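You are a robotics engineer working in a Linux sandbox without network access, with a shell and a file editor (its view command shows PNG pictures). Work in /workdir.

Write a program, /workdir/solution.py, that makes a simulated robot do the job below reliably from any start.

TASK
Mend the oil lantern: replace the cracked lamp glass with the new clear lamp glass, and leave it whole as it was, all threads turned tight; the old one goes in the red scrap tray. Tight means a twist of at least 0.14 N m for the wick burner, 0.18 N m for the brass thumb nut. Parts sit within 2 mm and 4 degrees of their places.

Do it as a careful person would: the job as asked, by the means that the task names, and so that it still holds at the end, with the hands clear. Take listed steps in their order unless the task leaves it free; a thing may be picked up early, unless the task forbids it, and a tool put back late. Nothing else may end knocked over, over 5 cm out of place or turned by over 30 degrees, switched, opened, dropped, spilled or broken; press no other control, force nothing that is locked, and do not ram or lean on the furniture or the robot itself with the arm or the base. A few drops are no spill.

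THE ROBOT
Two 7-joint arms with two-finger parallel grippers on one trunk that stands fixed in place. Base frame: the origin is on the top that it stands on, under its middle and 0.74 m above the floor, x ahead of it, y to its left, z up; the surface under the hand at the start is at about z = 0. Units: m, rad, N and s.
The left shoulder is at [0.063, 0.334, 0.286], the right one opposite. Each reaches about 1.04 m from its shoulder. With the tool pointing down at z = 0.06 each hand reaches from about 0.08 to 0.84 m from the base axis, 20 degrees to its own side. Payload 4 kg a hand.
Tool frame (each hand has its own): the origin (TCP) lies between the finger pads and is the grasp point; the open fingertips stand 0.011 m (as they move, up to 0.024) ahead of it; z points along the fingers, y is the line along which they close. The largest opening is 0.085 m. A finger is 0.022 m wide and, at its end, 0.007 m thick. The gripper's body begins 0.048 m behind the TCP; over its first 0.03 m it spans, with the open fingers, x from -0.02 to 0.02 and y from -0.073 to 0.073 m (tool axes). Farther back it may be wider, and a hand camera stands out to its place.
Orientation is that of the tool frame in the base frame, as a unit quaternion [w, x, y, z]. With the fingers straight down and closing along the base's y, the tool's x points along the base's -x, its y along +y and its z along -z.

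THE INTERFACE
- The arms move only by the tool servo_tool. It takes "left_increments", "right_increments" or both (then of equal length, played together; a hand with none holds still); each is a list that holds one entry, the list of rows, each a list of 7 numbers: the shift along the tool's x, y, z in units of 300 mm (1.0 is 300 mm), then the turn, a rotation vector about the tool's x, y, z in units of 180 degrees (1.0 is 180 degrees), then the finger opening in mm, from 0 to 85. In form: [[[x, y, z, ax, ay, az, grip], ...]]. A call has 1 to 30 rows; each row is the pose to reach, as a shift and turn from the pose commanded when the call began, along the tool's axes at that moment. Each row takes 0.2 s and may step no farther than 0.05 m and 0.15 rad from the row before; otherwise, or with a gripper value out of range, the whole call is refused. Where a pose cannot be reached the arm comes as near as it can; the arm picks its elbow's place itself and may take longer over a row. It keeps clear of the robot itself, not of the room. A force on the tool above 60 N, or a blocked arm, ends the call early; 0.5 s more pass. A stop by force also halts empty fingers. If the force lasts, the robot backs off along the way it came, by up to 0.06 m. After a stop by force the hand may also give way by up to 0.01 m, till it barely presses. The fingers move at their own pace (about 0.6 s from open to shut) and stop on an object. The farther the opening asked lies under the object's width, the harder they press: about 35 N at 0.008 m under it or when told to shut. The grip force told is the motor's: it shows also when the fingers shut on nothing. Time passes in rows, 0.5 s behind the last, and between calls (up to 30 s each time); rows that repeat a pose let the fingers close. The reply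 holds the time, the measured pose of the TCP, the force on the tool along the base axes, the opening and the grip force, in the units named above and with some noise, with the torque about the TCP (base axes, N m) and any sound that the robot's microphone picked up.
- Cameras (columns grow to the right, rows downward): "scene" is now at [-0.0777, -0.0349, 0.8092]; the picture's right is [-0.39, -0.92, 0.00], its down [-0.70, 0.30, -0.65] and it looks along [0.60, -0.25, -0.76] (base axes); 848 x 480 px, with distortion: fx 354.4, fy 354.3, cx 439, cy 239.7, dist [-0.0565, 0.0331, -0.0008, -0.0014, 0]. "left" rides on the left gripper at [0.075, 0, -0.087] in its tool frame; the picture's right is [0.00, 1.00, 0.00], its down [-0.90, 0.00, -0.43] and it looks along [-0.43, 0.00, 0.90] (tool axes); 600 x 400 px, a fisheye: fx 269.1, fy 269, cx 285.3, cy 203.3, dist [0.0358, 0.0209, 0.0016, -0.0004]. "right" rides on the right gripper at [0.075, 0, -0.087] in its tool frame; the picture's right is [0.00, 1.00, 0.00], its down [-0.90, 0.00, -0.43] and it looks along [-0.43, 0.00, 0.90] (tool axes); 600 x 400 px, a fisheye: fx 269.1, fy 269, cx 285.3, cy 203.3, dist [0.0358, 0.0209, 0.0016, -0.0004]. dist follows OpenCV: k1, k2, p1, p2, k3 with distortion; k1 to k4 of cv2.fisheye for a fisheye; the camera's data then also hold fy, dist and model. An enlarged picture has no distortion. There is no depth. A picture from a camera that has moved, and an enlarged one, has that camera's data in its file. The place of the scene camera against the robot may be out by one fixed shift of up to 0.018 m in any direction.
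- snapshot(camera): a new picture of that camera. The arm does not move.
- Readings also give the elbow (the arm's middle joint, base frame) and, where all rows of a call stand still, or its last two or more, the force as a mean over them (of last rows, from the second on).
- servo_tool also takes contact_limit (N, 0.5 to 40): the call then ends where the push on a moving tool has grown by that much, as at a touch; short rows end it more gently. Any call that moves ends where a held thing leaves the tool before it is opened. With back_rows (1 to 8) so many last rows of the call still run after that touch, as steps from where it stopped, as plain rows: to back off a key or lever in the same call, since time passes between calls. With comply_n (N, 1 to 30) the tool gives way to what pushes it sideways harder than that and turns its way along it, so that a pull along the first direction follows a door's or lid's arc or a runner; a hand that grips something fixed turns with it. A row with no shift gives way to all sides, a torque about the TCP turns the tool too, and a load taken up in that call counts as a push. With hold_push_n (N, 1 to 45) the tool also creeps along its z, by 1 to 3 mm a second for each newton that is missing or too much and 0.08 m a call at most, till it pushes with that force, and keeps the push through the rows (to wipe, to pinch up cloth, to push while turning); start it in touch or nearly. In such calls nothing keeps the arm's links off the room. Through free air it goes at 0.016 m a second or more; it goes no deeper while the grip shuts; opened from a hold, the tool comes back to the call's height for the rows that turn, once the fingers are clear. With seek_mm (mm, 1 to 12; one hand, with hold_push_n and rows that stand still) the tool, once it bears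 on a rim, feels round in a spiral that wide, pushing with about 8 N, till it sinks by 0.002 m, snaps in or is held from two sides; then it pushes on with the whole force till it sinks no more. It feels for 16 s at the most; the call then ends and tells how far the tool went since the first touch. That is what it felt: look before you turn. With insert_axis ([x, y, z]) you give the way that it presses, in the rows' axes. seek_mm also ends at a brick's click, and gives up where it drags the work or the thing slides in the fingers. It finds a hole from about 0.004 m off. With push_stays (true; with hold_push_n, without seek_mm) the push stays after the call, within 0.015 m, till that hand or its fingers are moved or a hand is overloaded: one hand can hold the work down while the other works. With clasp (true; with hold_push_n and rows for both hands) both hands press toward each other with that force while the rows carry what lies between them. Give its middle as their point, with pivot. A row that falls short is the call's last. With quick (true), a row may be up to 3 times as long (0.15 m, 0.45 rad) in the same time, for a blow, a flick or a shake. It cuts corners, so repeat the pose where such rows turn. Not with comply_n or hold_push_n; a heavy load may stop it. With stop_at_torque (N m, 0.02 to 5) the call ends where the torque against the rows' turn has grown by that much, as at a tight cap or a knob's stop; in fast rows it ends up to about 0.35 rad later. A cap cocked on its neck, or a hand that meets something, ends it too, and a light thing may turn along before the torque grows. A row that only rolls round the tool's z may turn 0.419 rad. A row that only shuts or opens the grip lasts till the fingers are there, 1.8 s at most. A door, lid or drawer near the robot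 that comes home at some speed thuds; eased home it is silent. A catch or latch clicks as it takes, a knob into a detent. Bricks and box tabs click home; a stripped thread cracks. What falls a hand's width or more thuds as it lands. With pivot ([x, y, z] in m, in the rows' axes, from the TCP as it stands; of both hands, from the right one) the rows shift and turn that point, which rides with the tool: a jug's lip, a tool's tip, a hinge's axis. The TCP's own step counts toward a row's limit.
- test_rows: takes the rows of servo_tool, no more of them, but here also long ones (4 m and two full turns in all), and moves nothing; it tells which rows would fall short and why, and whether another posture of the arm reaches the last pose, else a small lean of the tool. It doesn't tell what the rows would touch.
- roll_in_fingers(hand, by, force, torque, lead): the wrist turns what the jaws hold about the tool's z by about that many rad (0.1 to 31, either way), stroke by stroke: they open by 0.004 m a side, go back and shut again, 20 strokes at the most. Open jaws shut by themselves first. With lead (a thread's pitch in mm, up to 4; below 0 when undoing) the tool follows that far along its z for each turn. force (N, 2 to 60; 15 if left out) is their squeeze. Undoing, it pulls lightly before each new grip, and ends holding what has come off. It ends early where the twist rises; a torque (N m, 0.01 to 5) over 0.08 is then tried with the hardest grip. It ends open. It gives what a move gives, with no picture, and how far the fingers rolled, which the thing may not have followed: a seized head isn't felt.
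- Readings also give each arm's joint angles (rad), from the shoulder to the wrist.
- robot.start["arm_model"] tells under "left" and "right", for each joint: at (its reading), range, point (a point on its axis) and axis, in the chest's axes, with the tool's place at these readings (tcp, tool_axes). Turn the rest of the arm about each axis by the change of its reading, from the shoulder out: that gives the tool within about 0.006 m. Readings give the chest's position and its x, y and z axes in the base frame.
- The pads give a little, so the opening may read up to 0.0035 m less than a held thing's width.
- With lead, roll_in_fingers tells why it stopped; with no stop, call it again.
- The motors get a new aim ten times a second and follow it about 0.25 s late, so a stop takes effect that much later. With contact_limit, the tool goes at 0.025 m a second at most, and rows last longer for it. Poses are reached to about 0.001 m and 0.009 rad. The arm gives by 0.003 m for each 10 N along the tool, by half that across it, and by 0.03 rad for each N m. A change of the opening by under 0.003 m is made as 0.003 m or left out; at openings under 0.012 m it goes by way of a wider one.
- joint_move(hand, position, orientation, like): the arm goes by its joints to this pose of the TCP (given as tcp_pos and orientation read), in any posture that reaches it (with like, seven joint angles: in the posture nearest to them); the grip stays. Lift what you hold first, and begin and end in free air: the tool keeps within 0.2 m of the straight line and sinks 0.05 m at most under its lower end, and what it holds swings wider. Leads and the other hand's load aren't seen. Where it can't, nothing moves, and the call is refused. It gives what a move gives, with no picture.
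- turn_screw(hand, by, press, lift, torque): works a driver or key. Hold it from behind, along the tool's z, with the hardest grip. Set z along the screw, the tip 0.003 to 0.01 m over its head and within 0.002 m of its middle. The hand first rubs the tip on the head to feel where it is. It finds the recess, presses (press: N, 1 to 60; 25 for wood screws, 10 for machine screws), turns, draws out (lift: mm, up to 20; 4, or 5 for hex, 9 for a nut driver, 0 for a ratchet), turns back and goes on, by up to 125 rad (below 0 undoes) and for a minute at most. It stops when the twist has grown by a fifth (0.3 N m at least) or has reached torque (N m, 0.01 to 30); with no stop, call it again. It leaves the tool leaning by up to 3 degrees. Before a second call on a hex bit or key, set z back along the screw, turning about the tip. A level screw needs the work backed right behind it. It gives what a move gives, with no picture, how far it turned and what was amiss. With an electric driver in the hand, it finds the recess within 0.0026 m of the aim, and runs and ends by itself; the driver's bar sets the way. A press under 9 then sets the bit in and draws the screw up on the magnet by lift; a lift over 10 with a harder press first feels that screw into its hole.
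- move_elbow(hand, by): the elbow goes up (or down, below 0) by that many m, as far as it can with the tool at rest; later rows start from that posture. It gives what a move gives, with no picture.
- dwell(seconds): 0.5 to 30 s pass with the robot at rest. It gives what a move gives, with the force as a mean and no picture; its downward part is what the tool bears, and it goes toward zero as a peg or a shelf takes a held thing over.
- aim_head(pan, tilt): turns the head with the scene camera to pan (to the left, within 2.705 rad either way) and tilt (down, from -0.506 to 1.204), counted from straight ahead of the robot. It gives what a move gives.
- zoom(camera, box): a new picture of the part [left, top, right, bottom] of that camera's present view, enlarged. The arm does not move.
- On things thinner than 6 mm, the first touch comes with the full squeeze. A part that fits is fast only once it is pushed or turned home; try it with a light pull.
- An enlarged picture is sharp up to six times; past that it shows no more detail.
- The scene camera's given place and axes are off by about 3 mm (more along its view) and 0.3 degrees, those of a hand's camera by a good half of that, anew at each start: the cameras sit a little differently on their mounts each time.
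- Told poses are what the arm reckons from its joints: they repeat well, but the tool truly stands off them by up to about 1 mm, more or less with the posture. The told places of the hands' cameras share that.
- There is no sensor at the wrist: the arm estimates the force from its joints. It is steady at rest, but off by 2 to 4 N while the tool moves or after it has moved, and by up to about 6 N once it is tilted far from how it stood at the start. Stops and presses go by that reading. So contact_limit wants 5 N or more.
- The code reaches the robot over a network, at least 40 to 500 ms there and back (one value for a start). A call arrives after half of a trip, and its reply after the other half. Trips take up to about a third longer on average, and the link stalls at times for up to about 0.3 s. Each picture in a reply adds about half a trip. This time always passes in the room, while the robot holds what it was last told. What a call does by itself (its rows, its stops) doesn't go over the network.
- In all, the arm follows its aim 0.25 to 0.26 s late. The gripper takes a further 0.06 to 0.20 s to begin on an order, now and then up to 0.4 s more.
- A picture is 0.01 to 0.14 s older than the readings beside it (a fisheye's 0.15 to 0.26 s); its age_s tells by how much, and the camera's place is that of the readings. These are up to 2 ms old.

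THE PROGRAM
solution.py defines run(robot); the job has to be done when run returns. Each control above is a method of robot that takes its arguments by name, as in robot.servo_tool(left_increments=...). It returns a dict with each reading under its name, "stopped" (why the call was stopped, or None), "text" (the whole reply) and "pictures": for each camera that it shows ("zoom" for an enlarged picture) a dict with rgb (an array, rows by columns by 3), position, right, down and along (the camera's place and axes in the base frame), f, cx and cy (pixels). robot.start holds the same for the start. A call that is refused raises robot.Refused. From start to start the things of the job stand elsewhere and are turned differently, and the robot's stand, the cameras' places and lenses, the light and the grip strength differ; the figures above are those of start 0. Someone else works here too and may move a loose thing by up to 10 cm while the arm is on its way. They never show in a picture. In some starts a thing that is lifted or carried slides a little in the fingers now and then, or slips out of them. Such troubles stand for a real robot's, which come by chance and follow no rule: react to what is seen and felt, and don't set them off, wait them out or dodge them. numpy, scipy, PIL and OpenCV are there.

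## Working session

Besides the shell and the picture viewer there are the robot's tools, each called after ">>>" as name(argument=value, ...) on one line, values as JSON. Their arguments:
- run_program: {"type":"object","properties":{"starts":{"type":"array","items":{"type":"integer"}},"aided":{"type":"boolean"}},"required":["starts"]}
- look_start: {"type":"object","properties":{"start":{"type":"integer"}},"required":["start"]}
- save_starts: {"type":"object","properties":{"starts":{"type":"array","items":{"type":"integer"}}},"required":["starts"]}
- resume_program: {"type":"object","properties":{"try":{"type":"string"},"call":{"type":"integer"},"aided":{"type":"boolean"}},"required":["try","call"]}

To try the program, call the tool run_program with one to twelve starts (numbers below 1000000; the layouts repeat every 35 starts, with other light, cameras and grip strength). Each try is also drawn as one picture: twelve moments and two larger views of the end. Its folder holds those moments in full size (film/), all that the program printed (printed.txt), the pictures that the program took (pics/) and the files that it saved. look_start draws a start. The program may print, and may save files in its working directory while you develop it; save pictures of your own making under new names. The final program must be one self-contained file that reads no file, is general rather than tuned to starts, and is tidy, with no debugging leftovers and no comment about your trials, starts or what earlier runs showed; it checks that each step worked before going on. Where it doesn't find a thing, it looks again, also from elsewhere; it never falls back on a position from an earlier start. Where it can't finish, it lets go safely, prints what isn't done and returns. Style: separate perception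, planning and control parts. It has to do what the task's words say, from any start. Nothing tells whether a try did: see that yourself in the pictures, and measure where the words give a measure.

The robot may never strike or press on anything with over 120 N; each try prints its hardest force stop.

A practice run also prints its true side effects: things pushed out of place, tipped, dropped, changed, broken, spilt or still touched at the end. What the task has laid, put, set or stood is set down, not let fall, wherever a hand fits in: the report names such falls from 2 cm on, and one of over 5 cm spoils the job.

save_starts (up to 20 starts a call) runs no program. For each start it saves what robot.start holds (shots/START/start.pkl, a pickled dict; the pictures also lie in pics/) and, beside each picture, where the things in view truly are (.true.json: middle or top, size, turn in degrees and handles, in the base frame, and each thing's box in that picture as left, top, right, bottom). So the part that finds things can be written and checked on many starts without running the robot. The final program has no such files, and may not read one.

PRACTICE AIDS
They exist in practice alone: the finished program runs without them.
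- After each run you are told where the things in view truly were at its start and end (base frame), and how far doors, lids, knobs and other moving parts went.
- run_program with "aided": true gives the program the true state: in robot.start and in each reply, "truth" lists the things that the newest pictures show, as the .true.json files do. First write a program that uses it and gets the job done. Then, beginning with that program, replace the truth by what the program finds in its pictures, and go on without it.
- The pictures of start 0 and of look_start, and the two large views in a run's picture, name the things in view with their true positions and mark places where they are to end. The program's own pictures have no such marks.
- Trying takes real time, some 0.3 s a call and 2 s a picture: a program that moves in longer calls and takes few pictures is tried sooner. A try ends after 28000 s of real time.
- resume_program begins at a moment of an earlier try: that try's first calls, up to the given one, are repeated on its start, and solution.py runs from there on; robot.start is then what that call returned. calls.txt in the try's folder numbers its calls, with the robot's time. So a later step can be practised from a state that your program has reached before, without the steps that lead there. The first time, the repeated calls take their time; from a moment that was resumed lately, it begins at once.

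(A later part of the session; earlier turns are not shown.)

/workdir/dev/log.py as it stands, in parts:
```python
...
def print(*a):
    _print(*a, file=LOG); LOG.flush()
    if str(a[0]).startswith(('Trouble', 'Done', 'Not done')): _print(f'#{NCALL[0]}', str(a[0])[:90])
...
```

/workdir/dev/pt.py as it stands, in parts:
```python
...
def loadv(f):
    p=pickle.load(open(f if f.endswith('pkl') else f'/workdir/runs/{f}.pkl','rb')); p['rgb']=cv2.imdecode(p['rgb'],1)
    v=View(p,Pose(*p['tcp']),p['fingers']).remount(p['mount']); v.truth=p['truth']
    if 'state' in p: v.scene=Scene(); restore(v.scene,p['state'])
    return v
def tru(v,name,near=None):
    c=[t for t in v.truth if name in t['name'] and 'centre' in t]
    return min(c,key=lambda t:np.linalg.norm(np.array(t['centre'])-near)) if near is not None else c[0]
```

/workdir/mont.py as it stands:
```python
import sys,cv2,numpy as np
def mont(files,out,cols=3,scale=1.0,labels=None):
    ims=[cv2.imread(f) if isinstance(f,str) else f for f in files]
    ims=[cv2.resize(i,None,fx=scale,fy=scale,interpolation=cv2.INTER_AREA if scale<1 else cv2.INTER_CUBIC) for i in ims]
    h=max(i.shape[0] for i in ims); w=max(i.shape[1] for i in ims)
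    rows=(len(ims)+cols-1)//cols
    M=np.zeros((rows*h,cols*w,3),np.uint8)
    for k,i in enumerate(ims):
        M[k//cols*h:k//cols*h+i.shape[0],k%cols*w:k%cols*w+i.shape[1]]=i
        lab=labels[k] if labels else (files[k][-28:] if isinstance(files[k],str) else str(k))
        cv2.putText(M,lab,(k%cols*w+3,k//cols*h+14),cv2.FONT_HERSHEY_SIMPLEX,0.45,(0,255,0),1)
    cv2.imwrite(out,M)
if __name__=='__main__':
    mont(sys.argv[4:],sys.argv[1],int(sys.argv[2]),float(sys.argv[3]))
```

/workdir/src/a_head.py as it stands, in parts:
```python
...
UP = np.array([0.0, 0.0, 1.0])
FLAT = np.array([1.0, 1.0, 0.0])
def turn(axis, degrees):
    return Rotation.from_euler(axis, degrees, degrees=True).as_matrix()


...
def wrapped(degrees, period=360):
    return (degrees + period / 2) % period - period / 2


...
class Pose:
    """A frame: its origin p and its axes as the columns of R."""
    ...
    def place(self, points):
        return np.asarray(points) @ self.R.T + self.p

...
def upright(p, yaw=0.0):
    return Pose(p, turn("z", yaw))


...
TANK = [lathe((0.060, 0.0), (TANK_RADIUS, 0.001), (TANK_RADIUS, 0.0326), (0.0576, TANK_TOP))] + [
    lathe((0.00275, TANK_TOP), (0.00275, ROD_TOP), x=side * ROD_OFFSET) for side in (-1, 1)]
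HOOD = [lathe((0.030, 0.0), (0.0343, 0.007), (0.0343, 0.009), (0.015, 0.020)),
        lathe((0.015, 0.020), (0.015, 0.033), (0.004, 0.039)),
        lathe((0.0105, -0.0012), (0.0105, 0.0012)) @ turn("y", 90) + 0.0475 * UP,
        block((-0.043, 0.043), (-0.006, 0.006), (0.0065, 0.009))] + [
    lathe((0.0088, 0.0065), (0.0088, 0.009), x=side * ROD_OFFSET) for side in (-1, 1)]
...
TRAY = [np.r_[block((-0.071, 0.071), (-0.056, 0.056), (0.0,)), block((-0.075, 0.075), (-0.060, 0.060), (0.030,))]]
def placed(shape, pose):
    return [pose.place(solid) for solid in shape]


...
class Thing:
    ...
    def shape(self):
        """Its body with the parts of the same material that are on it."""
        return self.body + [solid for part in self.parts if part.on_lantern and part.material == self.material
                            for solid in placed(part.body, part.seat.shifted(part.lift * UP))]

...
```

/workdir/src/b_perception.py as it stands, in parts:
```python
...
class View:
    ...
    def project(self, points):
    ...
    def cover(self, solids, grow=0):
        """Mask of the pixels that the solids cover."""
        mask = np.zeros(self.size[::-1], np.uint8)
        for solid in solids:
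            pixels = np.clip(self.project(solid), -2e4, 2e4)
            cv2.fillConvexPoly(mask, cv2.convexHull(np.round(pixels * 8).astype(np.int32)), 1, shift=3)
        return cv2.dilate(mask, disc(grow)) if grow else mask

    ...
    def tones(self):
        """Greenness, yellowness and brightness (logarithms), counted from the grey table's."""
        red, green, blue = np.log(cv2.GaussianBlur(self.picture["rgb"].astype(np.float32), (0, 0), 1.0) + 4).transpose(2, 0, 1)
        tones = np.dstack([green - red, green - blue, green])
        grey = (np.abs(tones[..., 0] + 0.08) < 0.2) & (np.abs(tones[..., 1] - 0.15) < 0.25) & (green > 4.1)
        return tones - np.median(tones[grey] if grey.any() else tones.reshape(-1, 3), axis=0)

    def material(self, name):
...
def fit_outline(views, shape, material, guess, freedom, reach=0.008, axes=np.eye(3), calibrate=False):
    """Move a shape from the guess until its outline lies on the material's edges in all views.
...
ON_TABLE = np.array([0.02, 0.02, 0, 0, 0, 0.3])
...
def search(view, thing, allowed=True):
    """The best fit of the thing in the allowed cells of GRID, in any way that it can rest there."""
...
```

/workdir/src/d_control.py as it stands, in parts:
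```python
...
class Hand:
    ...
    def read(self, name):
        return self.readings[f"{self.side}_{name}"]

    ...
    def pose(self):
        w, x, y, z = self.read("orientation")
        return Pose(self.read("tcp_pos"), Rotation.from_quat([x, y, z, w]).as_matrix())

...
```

```bash
cd /workdir && cat > drops.py <<'E'
import re,sys,glob
for f in sorted(sum([glob.glob(f'runs/{r}_*/log.txt') for r in sys.argv[2:]],[])):
    L=open(f).read().split('\n')
    for i,l in enumerate(L):
        m=re.search(r'#(\d+) t\d+ DROP (.*?) (rise|carry|\d+) \[(.*)\]',l)
        if m and re.search(sys.argv[1],m[2]):
            key={'hood':'lantern hood','clear glass':'clear lamp','cracked glass':'cracked lamp','thumb nut':'brass thumb'}[m[2]]
            t=next((x for x in L[i:] if ' truth ' in x),'')
            got=[re.sub(r'\s+',' ',re.sub(r'\.(?=[ \]])|\.0','',s[s.index('['):])) for s in t.split(';') if key in s]
            print(f.split('/')[1].replace('start',''),'#'+m[1],m[2][:7],m[3],[round(float(v)) for v in m[4].split()],'->',*got)
E
python3 drops.py 'glass|hood' 016 017
```

```text
016_12 #119 hood rise [558, -262, 257] -> [ 564 -367 19] t120 y171
016_18 #178 cracked rise [559, -262, 202] -> [ 409 -320 26] t90 y-87
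016_18 #344 hood rise [392, -207, 173] -> [ 405 -112 29] t0 y-97
016_19 #148 hood carry [630, -500, 229] -> [ 621 -463 29] t0 y-133
016_23 #122 hood rise [595, -299, 241] -> [ 596 -299 149] t0 y136
016_24 #180 cracked carry [672, -354, 244] -> [ 677 -359 49] t0 y-170
016_24 #271 hood rise [415, -83, 175] -> [398 -67 29] t0 y-177
017_27 #193 clear g rise [436, -131, 220] -> [ 502 -149 26] t90 y75
017_28 #127 hood rise [558, -263, 292] -> [ 558 -263 149] t0 y135
017_28 #281 hood carry [405, -214, 227] -> [ 452 -203 29] t0 y134
017_29 #179 hood carry [436, -142, 229] -> [ 405 -129 29] t0 y115
017_29 #259 clear g rise [506, -202, 208] -> [ 541 -117 26] t90 y-24
017_30 #184 cracked rise [594, -300, 188] -> [ 595 -299 81] t0 y136
017_31 #34 clear g carry [492, -190, 282] -> [ 492 -191 45] t0 y-35
017_31 #157 hood rise [593, -296, 258] -> [ 594 -297 149] t0 y135
017_31 #202 cracked carry [718, -396, 245] -> [ 757 -417 29] t90 y-167
017_33 #234 clear g rise [466, -155, 156] -> [446 -76 26] t90 y-165
017_34 #36 clear g carry [410, -185, 282] -> [ 257 -320 26] t90 y130
017_35 #155 hood rise [558, -263, 274] -> [ 559 -262 149] t0 y135
017_35 #251 clear g carry [533, -238, 246] -> [ 511 -211 81] t0 y54
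017_36 #133 hood rise [560, -263, 225] -> [ 558 -263 149] t0 y135
017_36 #177 cracked carry [696, -370, 247] -> [ 700 -375 49] t0 y-128
017_36 #250 hood rise [296, -124, 151] -> [ 287 -137 29] t0 y43
017_37 #267 clear g carry [490, -172, 246] -> [ 490 -172 45] t0 y166
```

```bash
cd /workdir && cat dev/pt.py; cat v/show.py | head -30; ls runs/017_start31/v20* runs/017_start36/v1[78]* runs/017_start35/v2[5-8]* runs/016_start12/v1[23]* runs/016_start18/v1[789]* | xargs -n1 | sed 's|runs/||' | tr '\n' ' '
```

```text
import pickle,time,sys,glob,json
exec(open('/workdir/src/a_head.py').read()+open('/workdir/src/b_perception.py').read()+open('/workdir/src/c_planning.py').read())
sys.path.insert(0,'/workdir')
np.set_printoptions(precision=2,suppress=True,linewidth=200)
_l=open('/workdir/dev/log.py').read(); exec(_l[_l.index('def restore'):_l.index('def wrap')])
def draw(v,shape,pose,im=None,col=(0,255,0)):
    im=v.picture['rgb'][:,:,::-1].copy() if im is None else im
    pts,n,ok=outline(v,shape,pose); px=v.project(pose.place(pts))
    for p,o in zip(px,ok): cv2.circle(im,tuple(np.round(p).astype(int)),1,col if o else (0,0,255),-1)
    return im
def loadv(f):
    p=pickle.load(open(f if f.endswith('pkl') else f'/workdir/runs/{f}.pkl','rb')); p['rgb']=cv2.imdecode(p['rgb'],1)
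    v=View(p,Pose(*p['tcp']),p['fingers']).remount(p['mount']); v.truth=p['truth']
    if 'state' in p: v.scene=Scene(); restore(v.scene,p['state'])
    return v
def tru(v,name,near=None):
    c=[t for t in v.truth if name in t['name'] and 'centre' in t]
    return min(c,key=lambda t:np.linalg.norm(np.array(t['centre'])-near)) if near is not None else c[0]
import sys,pickle,cv2,numpy as np
sys.path.insert(0,'/workdir')
from mont import mont
fs=[]
for i,f in enumerate(sys.argv[3:]):
    p=pickle.load(open(f,'rb')); im=cv2.imdecode(p['rgb'],1)[:,:,::-1]; cv2.imwrite(f'/tmp/s{i}.png',im); fs.append(f'/tmp/s{i}.png')
import subprocess; subprocess.run(['python3','/workdir/mont.py','/workdir/v/m.png',sys.argv[1],sys.argv[2],*fs])
016_start12/v122.pkl 016_start12/v124.pkl 016_start12/v126.pkl 016_start12/v128.pkl 016_start12/v130.pkl 016_start12/v132.pkl 016_start12/v135.pkl 016_start12/v137.pkl 016_start18/v170.pkl 016_start18/v182.pkl 016_start18/v184.pkl 016_start18/v186.pkl 016_start18/v188.pkl 016_start18/v190.pkl 016_start18/v192.pkl 017_start31/v206.pkl 017_start31/v209.pkl 017_start35/v260.pkl 017_start35/v261.pkl 017_start35/v262.pkl 017_start35/v263.pkl 017_start35/v266.pkl 017_start35/v267.pkl 017_start35/v268.pkl 017_start35/v269.pkl 017_start35/v270.pkl 017_start35/v271.pkl 017_start35/v274.pkl 017_start35/v275.pkl 017_start35/v276.pkl 017_start35/v277.pkl 017_start35/v278.pkl 017_start35/v281.pkl 017_start35/v284.pkl 017_start35/v285.pkl 017_start35/v286.pkl 017_start35/v287.pkl 017_start35/v288.pkl 017_start36/v181.pkl 017_start36/v184.pkl 017_start36/v187.pkl 017_start36/v189.pkl 
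```

```bash
cd /workdir && python3 v/show.py 3 480 runs/017_start31/v206.pkl runs/017_start36/v181.pkl runs/017_start35/v260.pkl runs/017_start35/v261.pkl runs/017_start35/v275.pkl runs/016_start12/v122.pkl
```

```text
Traceback (most recent call last):
  File "/workdir/mont.py", line 14, in <module>
    mont(sys.argv[4:],sys.argv[1],int(sys.argv[2]),float(sys.argv[3]))
    ~~~~^^^^^^^^^^^^^^^^^^^^^^^^^^^^^^^^^^^^^^^^^^^^^^^^^^^^^^^^^^^^^^
  File "/workdir/mont.py", line 4, in mont
    ims=[cv2.resize(i,None,fx=scale,fy=scale,interpolation=cv2.INTER_AREA if scale<1 else cv2.INTER_CUBIC) for i in ims]
         ~~~~~~~~~~^^^^^^^^^^^^^^^^^^^^^^^^^^^^^^^^^^^^^^^^^^^^^^^^^^^^^^^^^^^^^^^^^^^^^^^^^^^^^^^^^^^^^^^
cv2.error: OpenCV(4.12.0) /io/opencv/modules/core/src/alloc.cpp:73: error: (-4:Insufficient memory) Failed to allocate 165888000000 bytes in function 'OutOfMemoryError'
```

View /workdir/v/m.png

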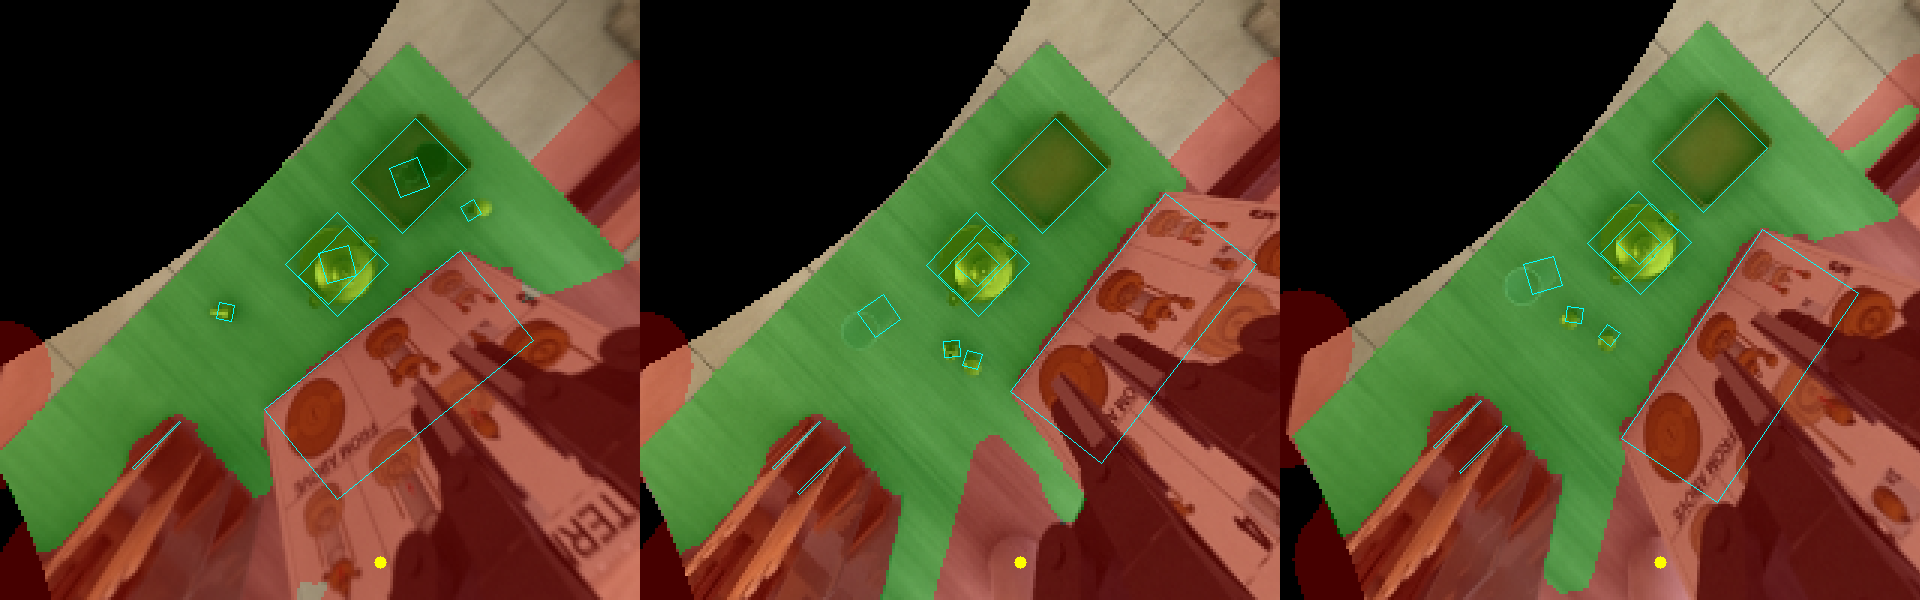

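```bash
cd /workdir && cat mont.py | head -8; python3 v/show.py 3 0.8 runs/017_start31/v206.pkl runs/017_start36/v181.pkl runs/017_start35/v260.pkl runs/017_start35/v261.pkl runs/017_start35/v275.pkl runs/016_start12/v122.pkl
```

```text
import sys,cv2,numpy as np
def mont(files,out,cols=3,scale=1.0,labels=None):
    ims=[cv2.imread(f) if isinstance(f,str) else f for f in files]
    ims=[cv2.resize(i,None,fx=scale,fy=scale,interpolation=cv2.INTER_AREA if scale<1 else cv2.INTER_CUBIC) for i in ims]
    h=max(i.shape[0] for i in ims); w=max(i.shape[1] for i in ims)
    rows=(len(ims)+cols-1)//cols
    M=np.zeros((rows*h,cols*w,3),np.uint8)
    for k,i in enumerate(ims):
```

View /workdir/v/m.png

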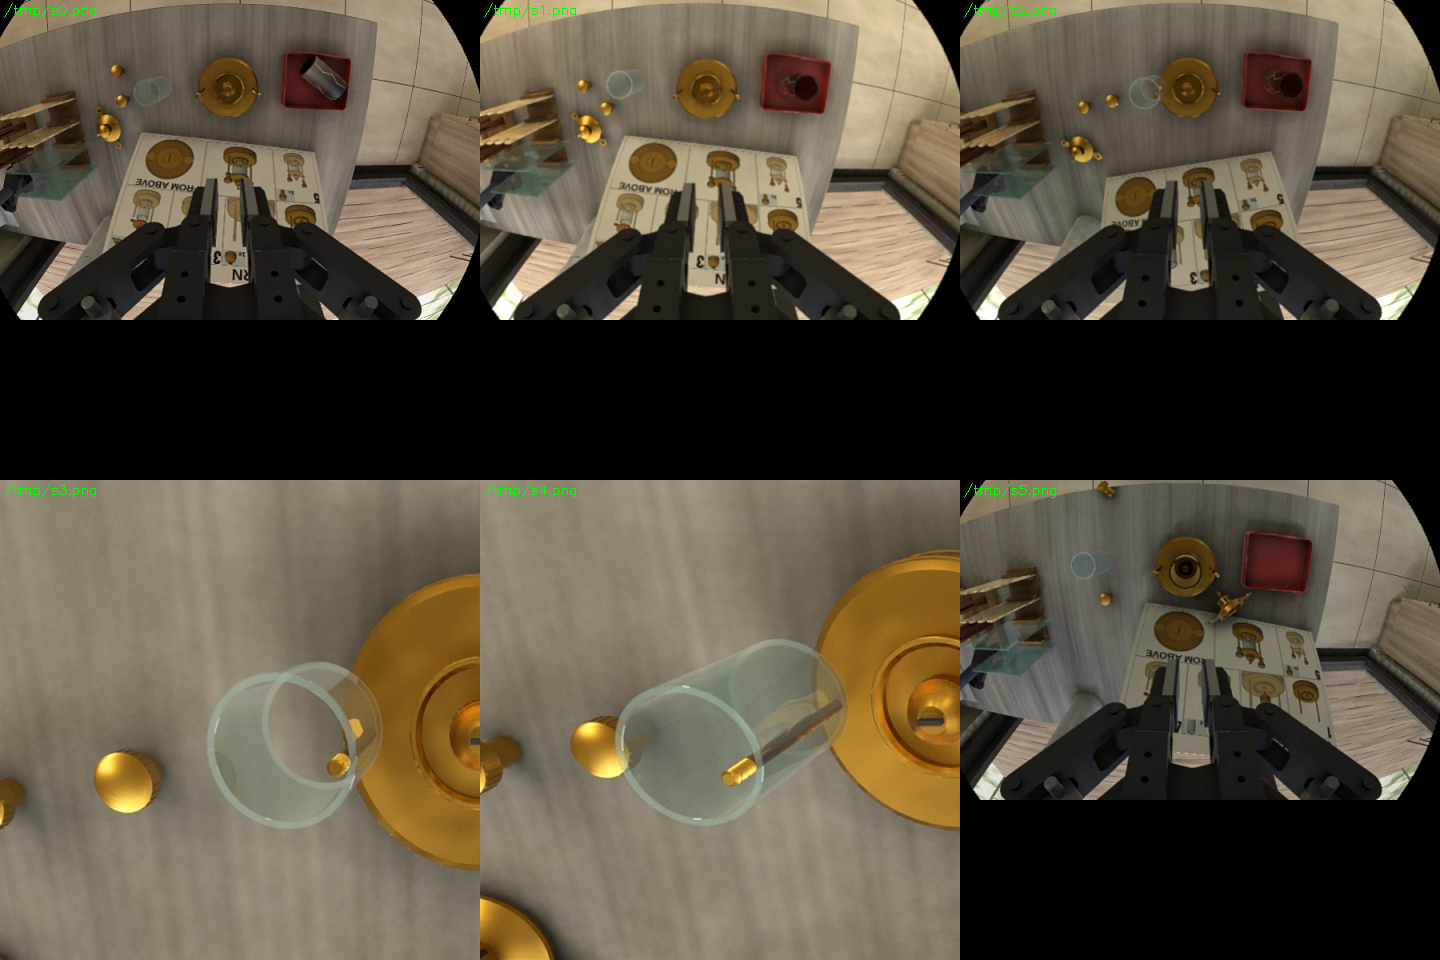

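```bash
cd /workdir && cat > t17.py <<'E'
exec(open('dev/pt.py').read())
from mont import mont
ims=[]
for f in sys.argv[1:]:
    v=loadv(f); s=v.scene
    c=v.project(s.lantern.pose.p*0.5+s.tray.pose.p*0.5).astype(int); x0,y0=max(c[0]-130,0),max(c[1]-70,0)
    g,y,b=v.tones.transpose(2,0,1)
    crop=lambda a:cv2.resize(a[y0:y0+150,x0:x0+260],None,fx=2,fy=2)
    G=lambda a:cv2.cvtColor((np.clip(a,0,1)*255).astype(np.uint8),cv2.COLOR_GRAY2BGR)
    ims+=[crop(v.picture['rgb'][:,:,::-1].copy()),crop(G((g-b)/2+0.2)),crop(G(v.material('red')))]
    t=tru(v,'cracked'); print(f,t['centre'],t['tilt'],'red: tank',np.percentile((b-g)[v.cover(placed(TANK[:1],s.lantern.pose))>0],[10,50,90]),'tray',np.percentile((b-g)[v.cover(placed(TRAY,s.tray.pose))>0],[10,50,75,90]))
mont(ims,'v/m.png',3,1.0)
E
python3 t17.py 017_start31/v206 017_start36/v181 016_start12/v122 016_start18/v186
```

```text
017_start31/v206 [0.757, -0.417, 0.029] 90 red: tank [-0.59 -0.25 -0.08] tray [-0.97 -0.57 -0.41 -0.29]
017_start36/v181 [0.7, -0.375, 0.049] 0 red: tank [-0.55 -0.25 -0.11] tray [-1.25 -0.59 -0.43 -0.29]
016_start12/v122 [0.555, -0.258, 0.081] 0 red: tank [-1.16 -0.34 -0.18] tray [-0.68 -0.39 -0.23 -0.16]
016_start18/v186 [0.409, -0.32, 0.026] 90 red: tank [-0.56 -0.22 -0.  ] tray [-0.55 -0.22 -0.1  -0.05]
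```

View /workdir/v/m.png

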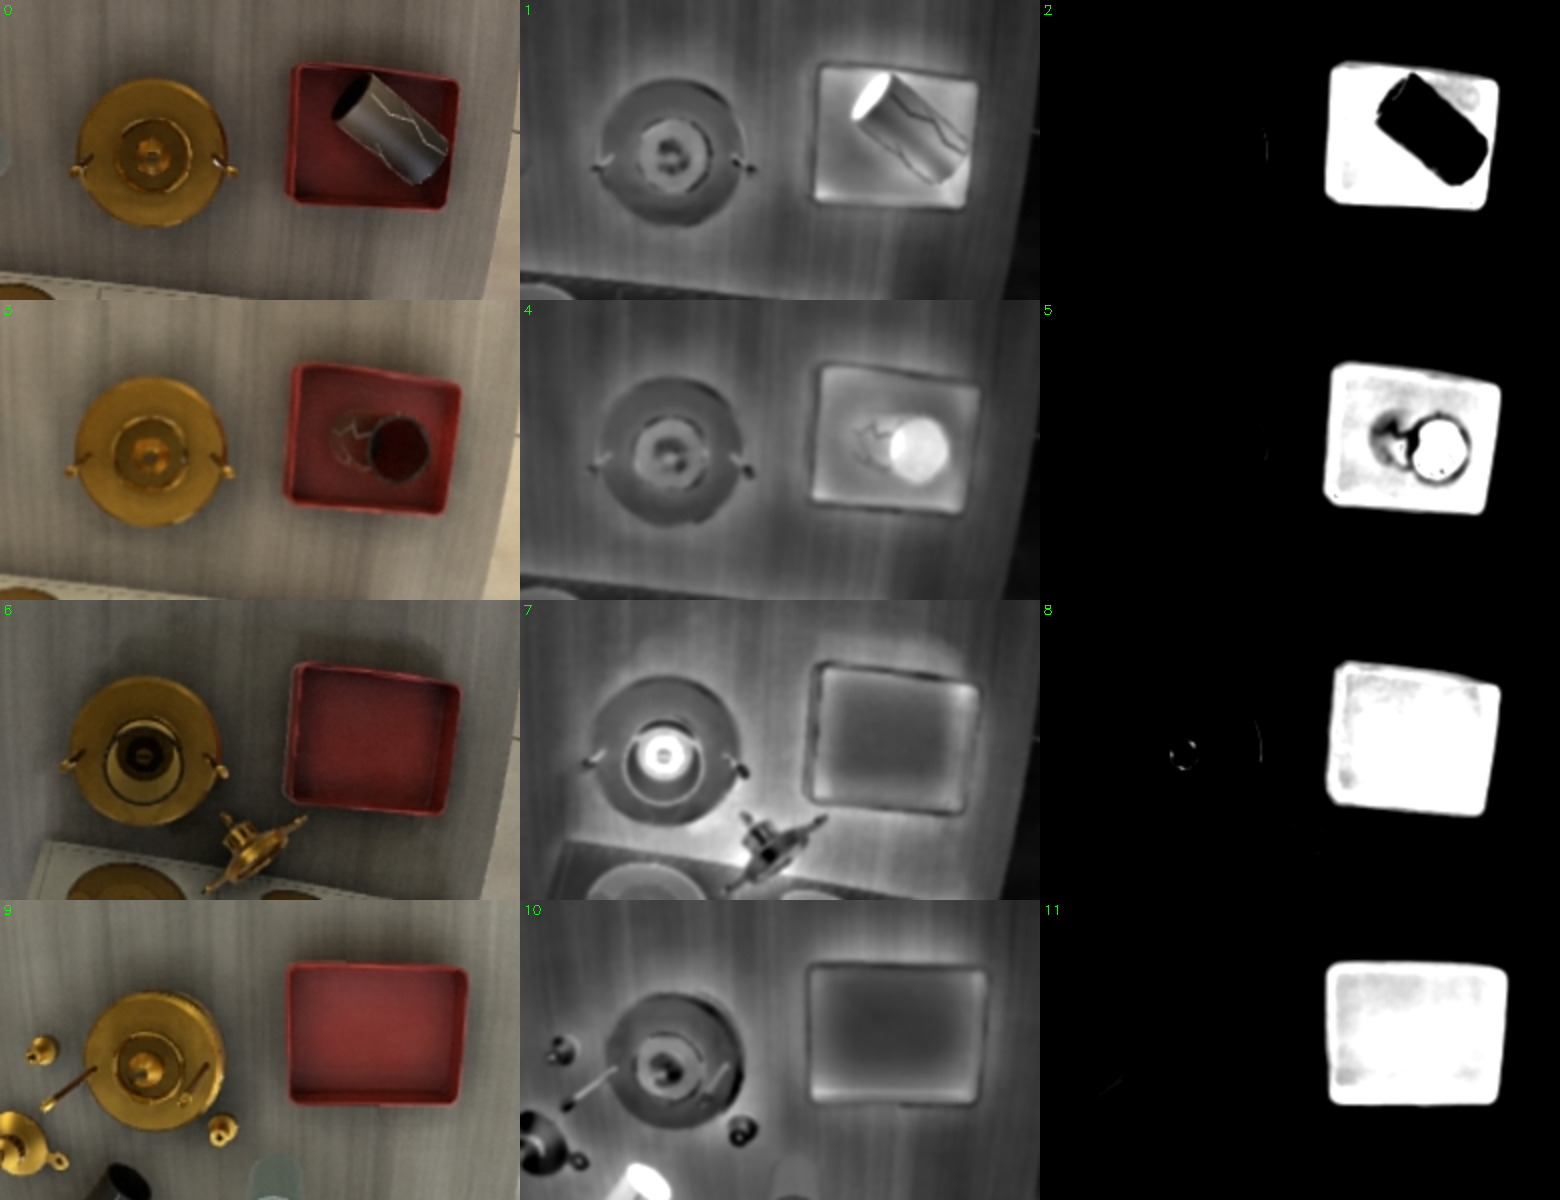

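```bash
cd /workdir && cat > t18.py <<'E'
exec(open('dev/pt.py').read())
from mont import mont
ims=[]
for f in sys.argv[1:]:
    v=loadv(f); s=v.scene
    try: t=tru(v,'cracked')
    except Exception: continue
    c=v.project(np.array(t['centre'])).astype(int); x0,y0=max(c[0]-60,0),max(c[1]-60,0)
    g,y,b=v.tones.transpose(2,0,1)
    crop=lambda a:cv2.resize(a[y0:y0+120,x0:x0+120],None,fx=2,fy=2)
    G=lambda a:cv2.cvtColor((np.clip(a,0,1)*255).astype(np.uint8),cv2.COLOR_GRAY2BGR)
    if min(v.picture['rgb'][y0:y0+120,x0:x0+120].shape[:2])<20: continue
    ims+=[crop(v.picture['rgb'][:,:,::-1].copy()),crop(G(v.material('smoky')))]
mont(ims,'v/m.png',6,1.0)
E
python3 t18.py 016_start18/v182 016_start18/v184 016_start18/v186 016_start18/v188 016_start18/v190 016_start18/v192
```

```text
(no output)
```

View /workdir/v/m.png

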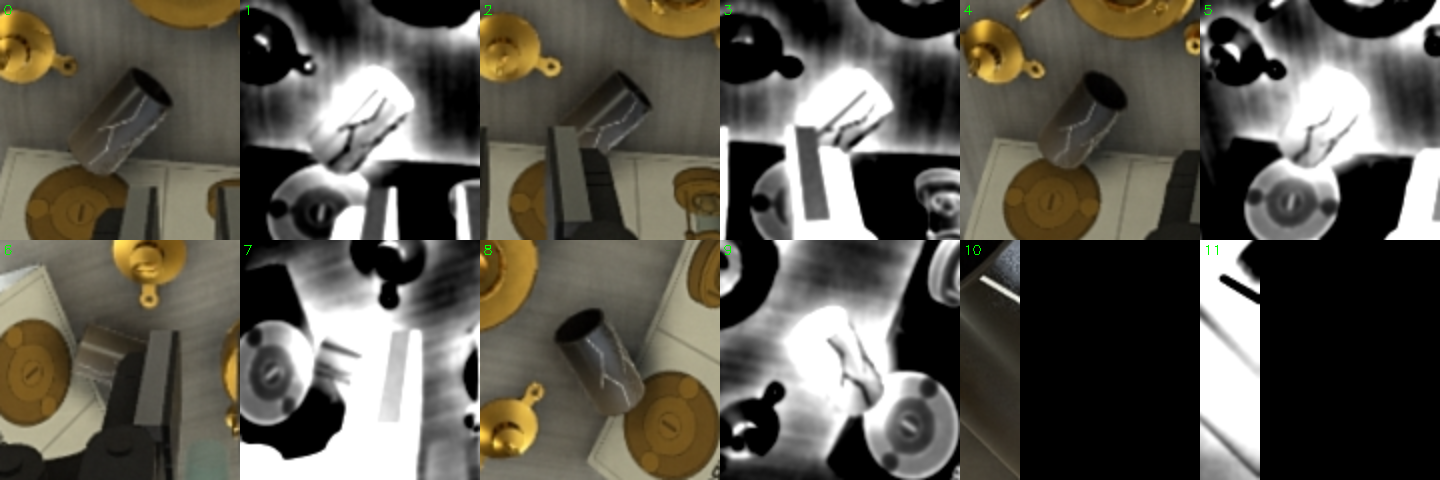

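```bash
cd /workdir && cat > t19.py <<'E'
exec(open('dev/pt.py').read())
from scipy.spatial import ConvexHull
P=np.concatenate(HOOD); H=ConvexHull(P)
for cz in (0.012,0.016,0.02):
    c=np.array([0,0,cz]); out=[]
    # local minima of the CoM height over all directions
    from scipy.optimize import minimize
    def h(a):
        R=turn('y',a[0])@turn('z',a[1]); return -((P-c)@R.T)[:,2].min()
    for t in range(20,181,20):
        for s in range(0,91,15):
            r=minimize(h,[t,s],method='Nelder-Mead',options=dict(initial_simplex=[[t,s],[t+2,s],[t,s+2]],xatol=.05,fatol=1e-7)); a=r.x
            R=turn('y',a[0])@turn('z',a[1]); mid=(R@np.array([0,0,0.029]))[2]-(P@R.T)[:,2].min()
            out.append((round(abs(a[0])),round(abs(wrapped(a[1],180))),round(r.fun*1000),round(mid*1000)))
    from collections import Counter
    print(cz,Counter(o for o in out if o[0]>3).most_common(8))
v=loadv('016_start12/v122'); t=tru(v,'hood'); print(t)
best=[]
for tilt,spin in ((120,90),(120,70),(120,-70),(120,60),(120,-60),(120,80),(120,-80)):
    R=turn('y',tilt)@turn('z',spin); C=P@R.T; rest=Pose(-(R@np.array([0,0,.029]))*FLAT-C[:,2].min()*UP,R); sh=placed(HOOD,rest)
    for f in ('v122','v124','v126'):
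        v=loadv('016_start12/'+f)
        fits=[fit_outline([v],sh,'brass',upright(np.array(t['centre'])*FLAT,y),ON_TABLE,0.008) for y in range(0,360,15)]
        b=max(fits,key=lambda f:f.score); print(tilt,spin,f,round(b.match,2),round(b.in_sight,2),round(b.pose.yaw),round(rest.place(.029*UP)[2]*1000,1),end=' | ')
    print()
E
python3 t19.py
```

```text
0.012 [((121, 59, 28, 19), 9), ((120, 67, 28, 20), 7), ((120, 85, 28, 20), 6), ((120, 76, 28, 20), 2), ((239, 59, 28, 19), 2), ((120, 90, 28, 20), 1), ((120, 77, 28, 20), 1), ((120, 86, 28, 20), 1)]
0.016 [((121, 59, 26, 19), 15), ((120, 85, 26, 20), 5), ((120, 90, 26, 20), 4), ((120, 67, 26, 20), 3), ((120, 76, 26, 20), 2), ((120, 77, 26, 20), 2), ((120, 86, 26, 20), 2), ((239, 59, 26, 19), 2)]
0.02 [((121, 59, 24, 19), 17), ((120, 76, 24, 20), 5), ((120, 86, 24, 20), 4), ((120, 67, 24, 20), 3), ((120, 85, 24, 20), 2), ((120, 90, 24, 20), 2), ((239, 59, 24, 19), 2), ((59, 76, 36, 41), 1)]
{'name': 'lantern hood', 'centre': [0.564, -0.367, 0.019], 'size': [0.116, 0.068, 0.058], 'yaw': 171.0, 'tilt': 120, 'foot_top_z': [-0.037, 0.075]}
120 90 v122 0.69 1.0 85 19.7 | 120 90 v124 0.57 1.0 86 19.7 | 120 90 v126 0.77 1.0 87 19.7 | 
120 70 v122 0.68 1.0 85 19.7 | 120 70 v124 0.63 1.0 88 19.7 | 120 70 v126 0.6 1.0 82 19.7 | 
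120 -70 v122 0.78 1.0 89 19.7 | 120 -70 v124 0.7 1.0 85 19.7 | 120 -70 v126 0.67 1.0 90 19.7 | 
120 60 v122 0.56 1.0 82 19.7 | 120 60 v124 0.66 1.0 87 19.7 | 120 60 v126 0.57 1.0 79 19.7 | 
120 -60 v122 0.72 1.0 90 19.7 | 120 -60 v124 0.71 1.0 84 19.7 | 120 -60 v126 0.73 1.0 92 19.7 | 
120 80 v122 0.73 1.0 83 19.8 | 120 80 v124 0.61 1.0 87 19.8 | 120 80 v126 0.72 1.0 84 19.8 | 
120 -80 v122 0.71 1.0 88 19.8 | 120 -80 v124 0.63 1.0 85 19.8 | 120 -80 v126 0.78 1.0 88 19.8 | 
```

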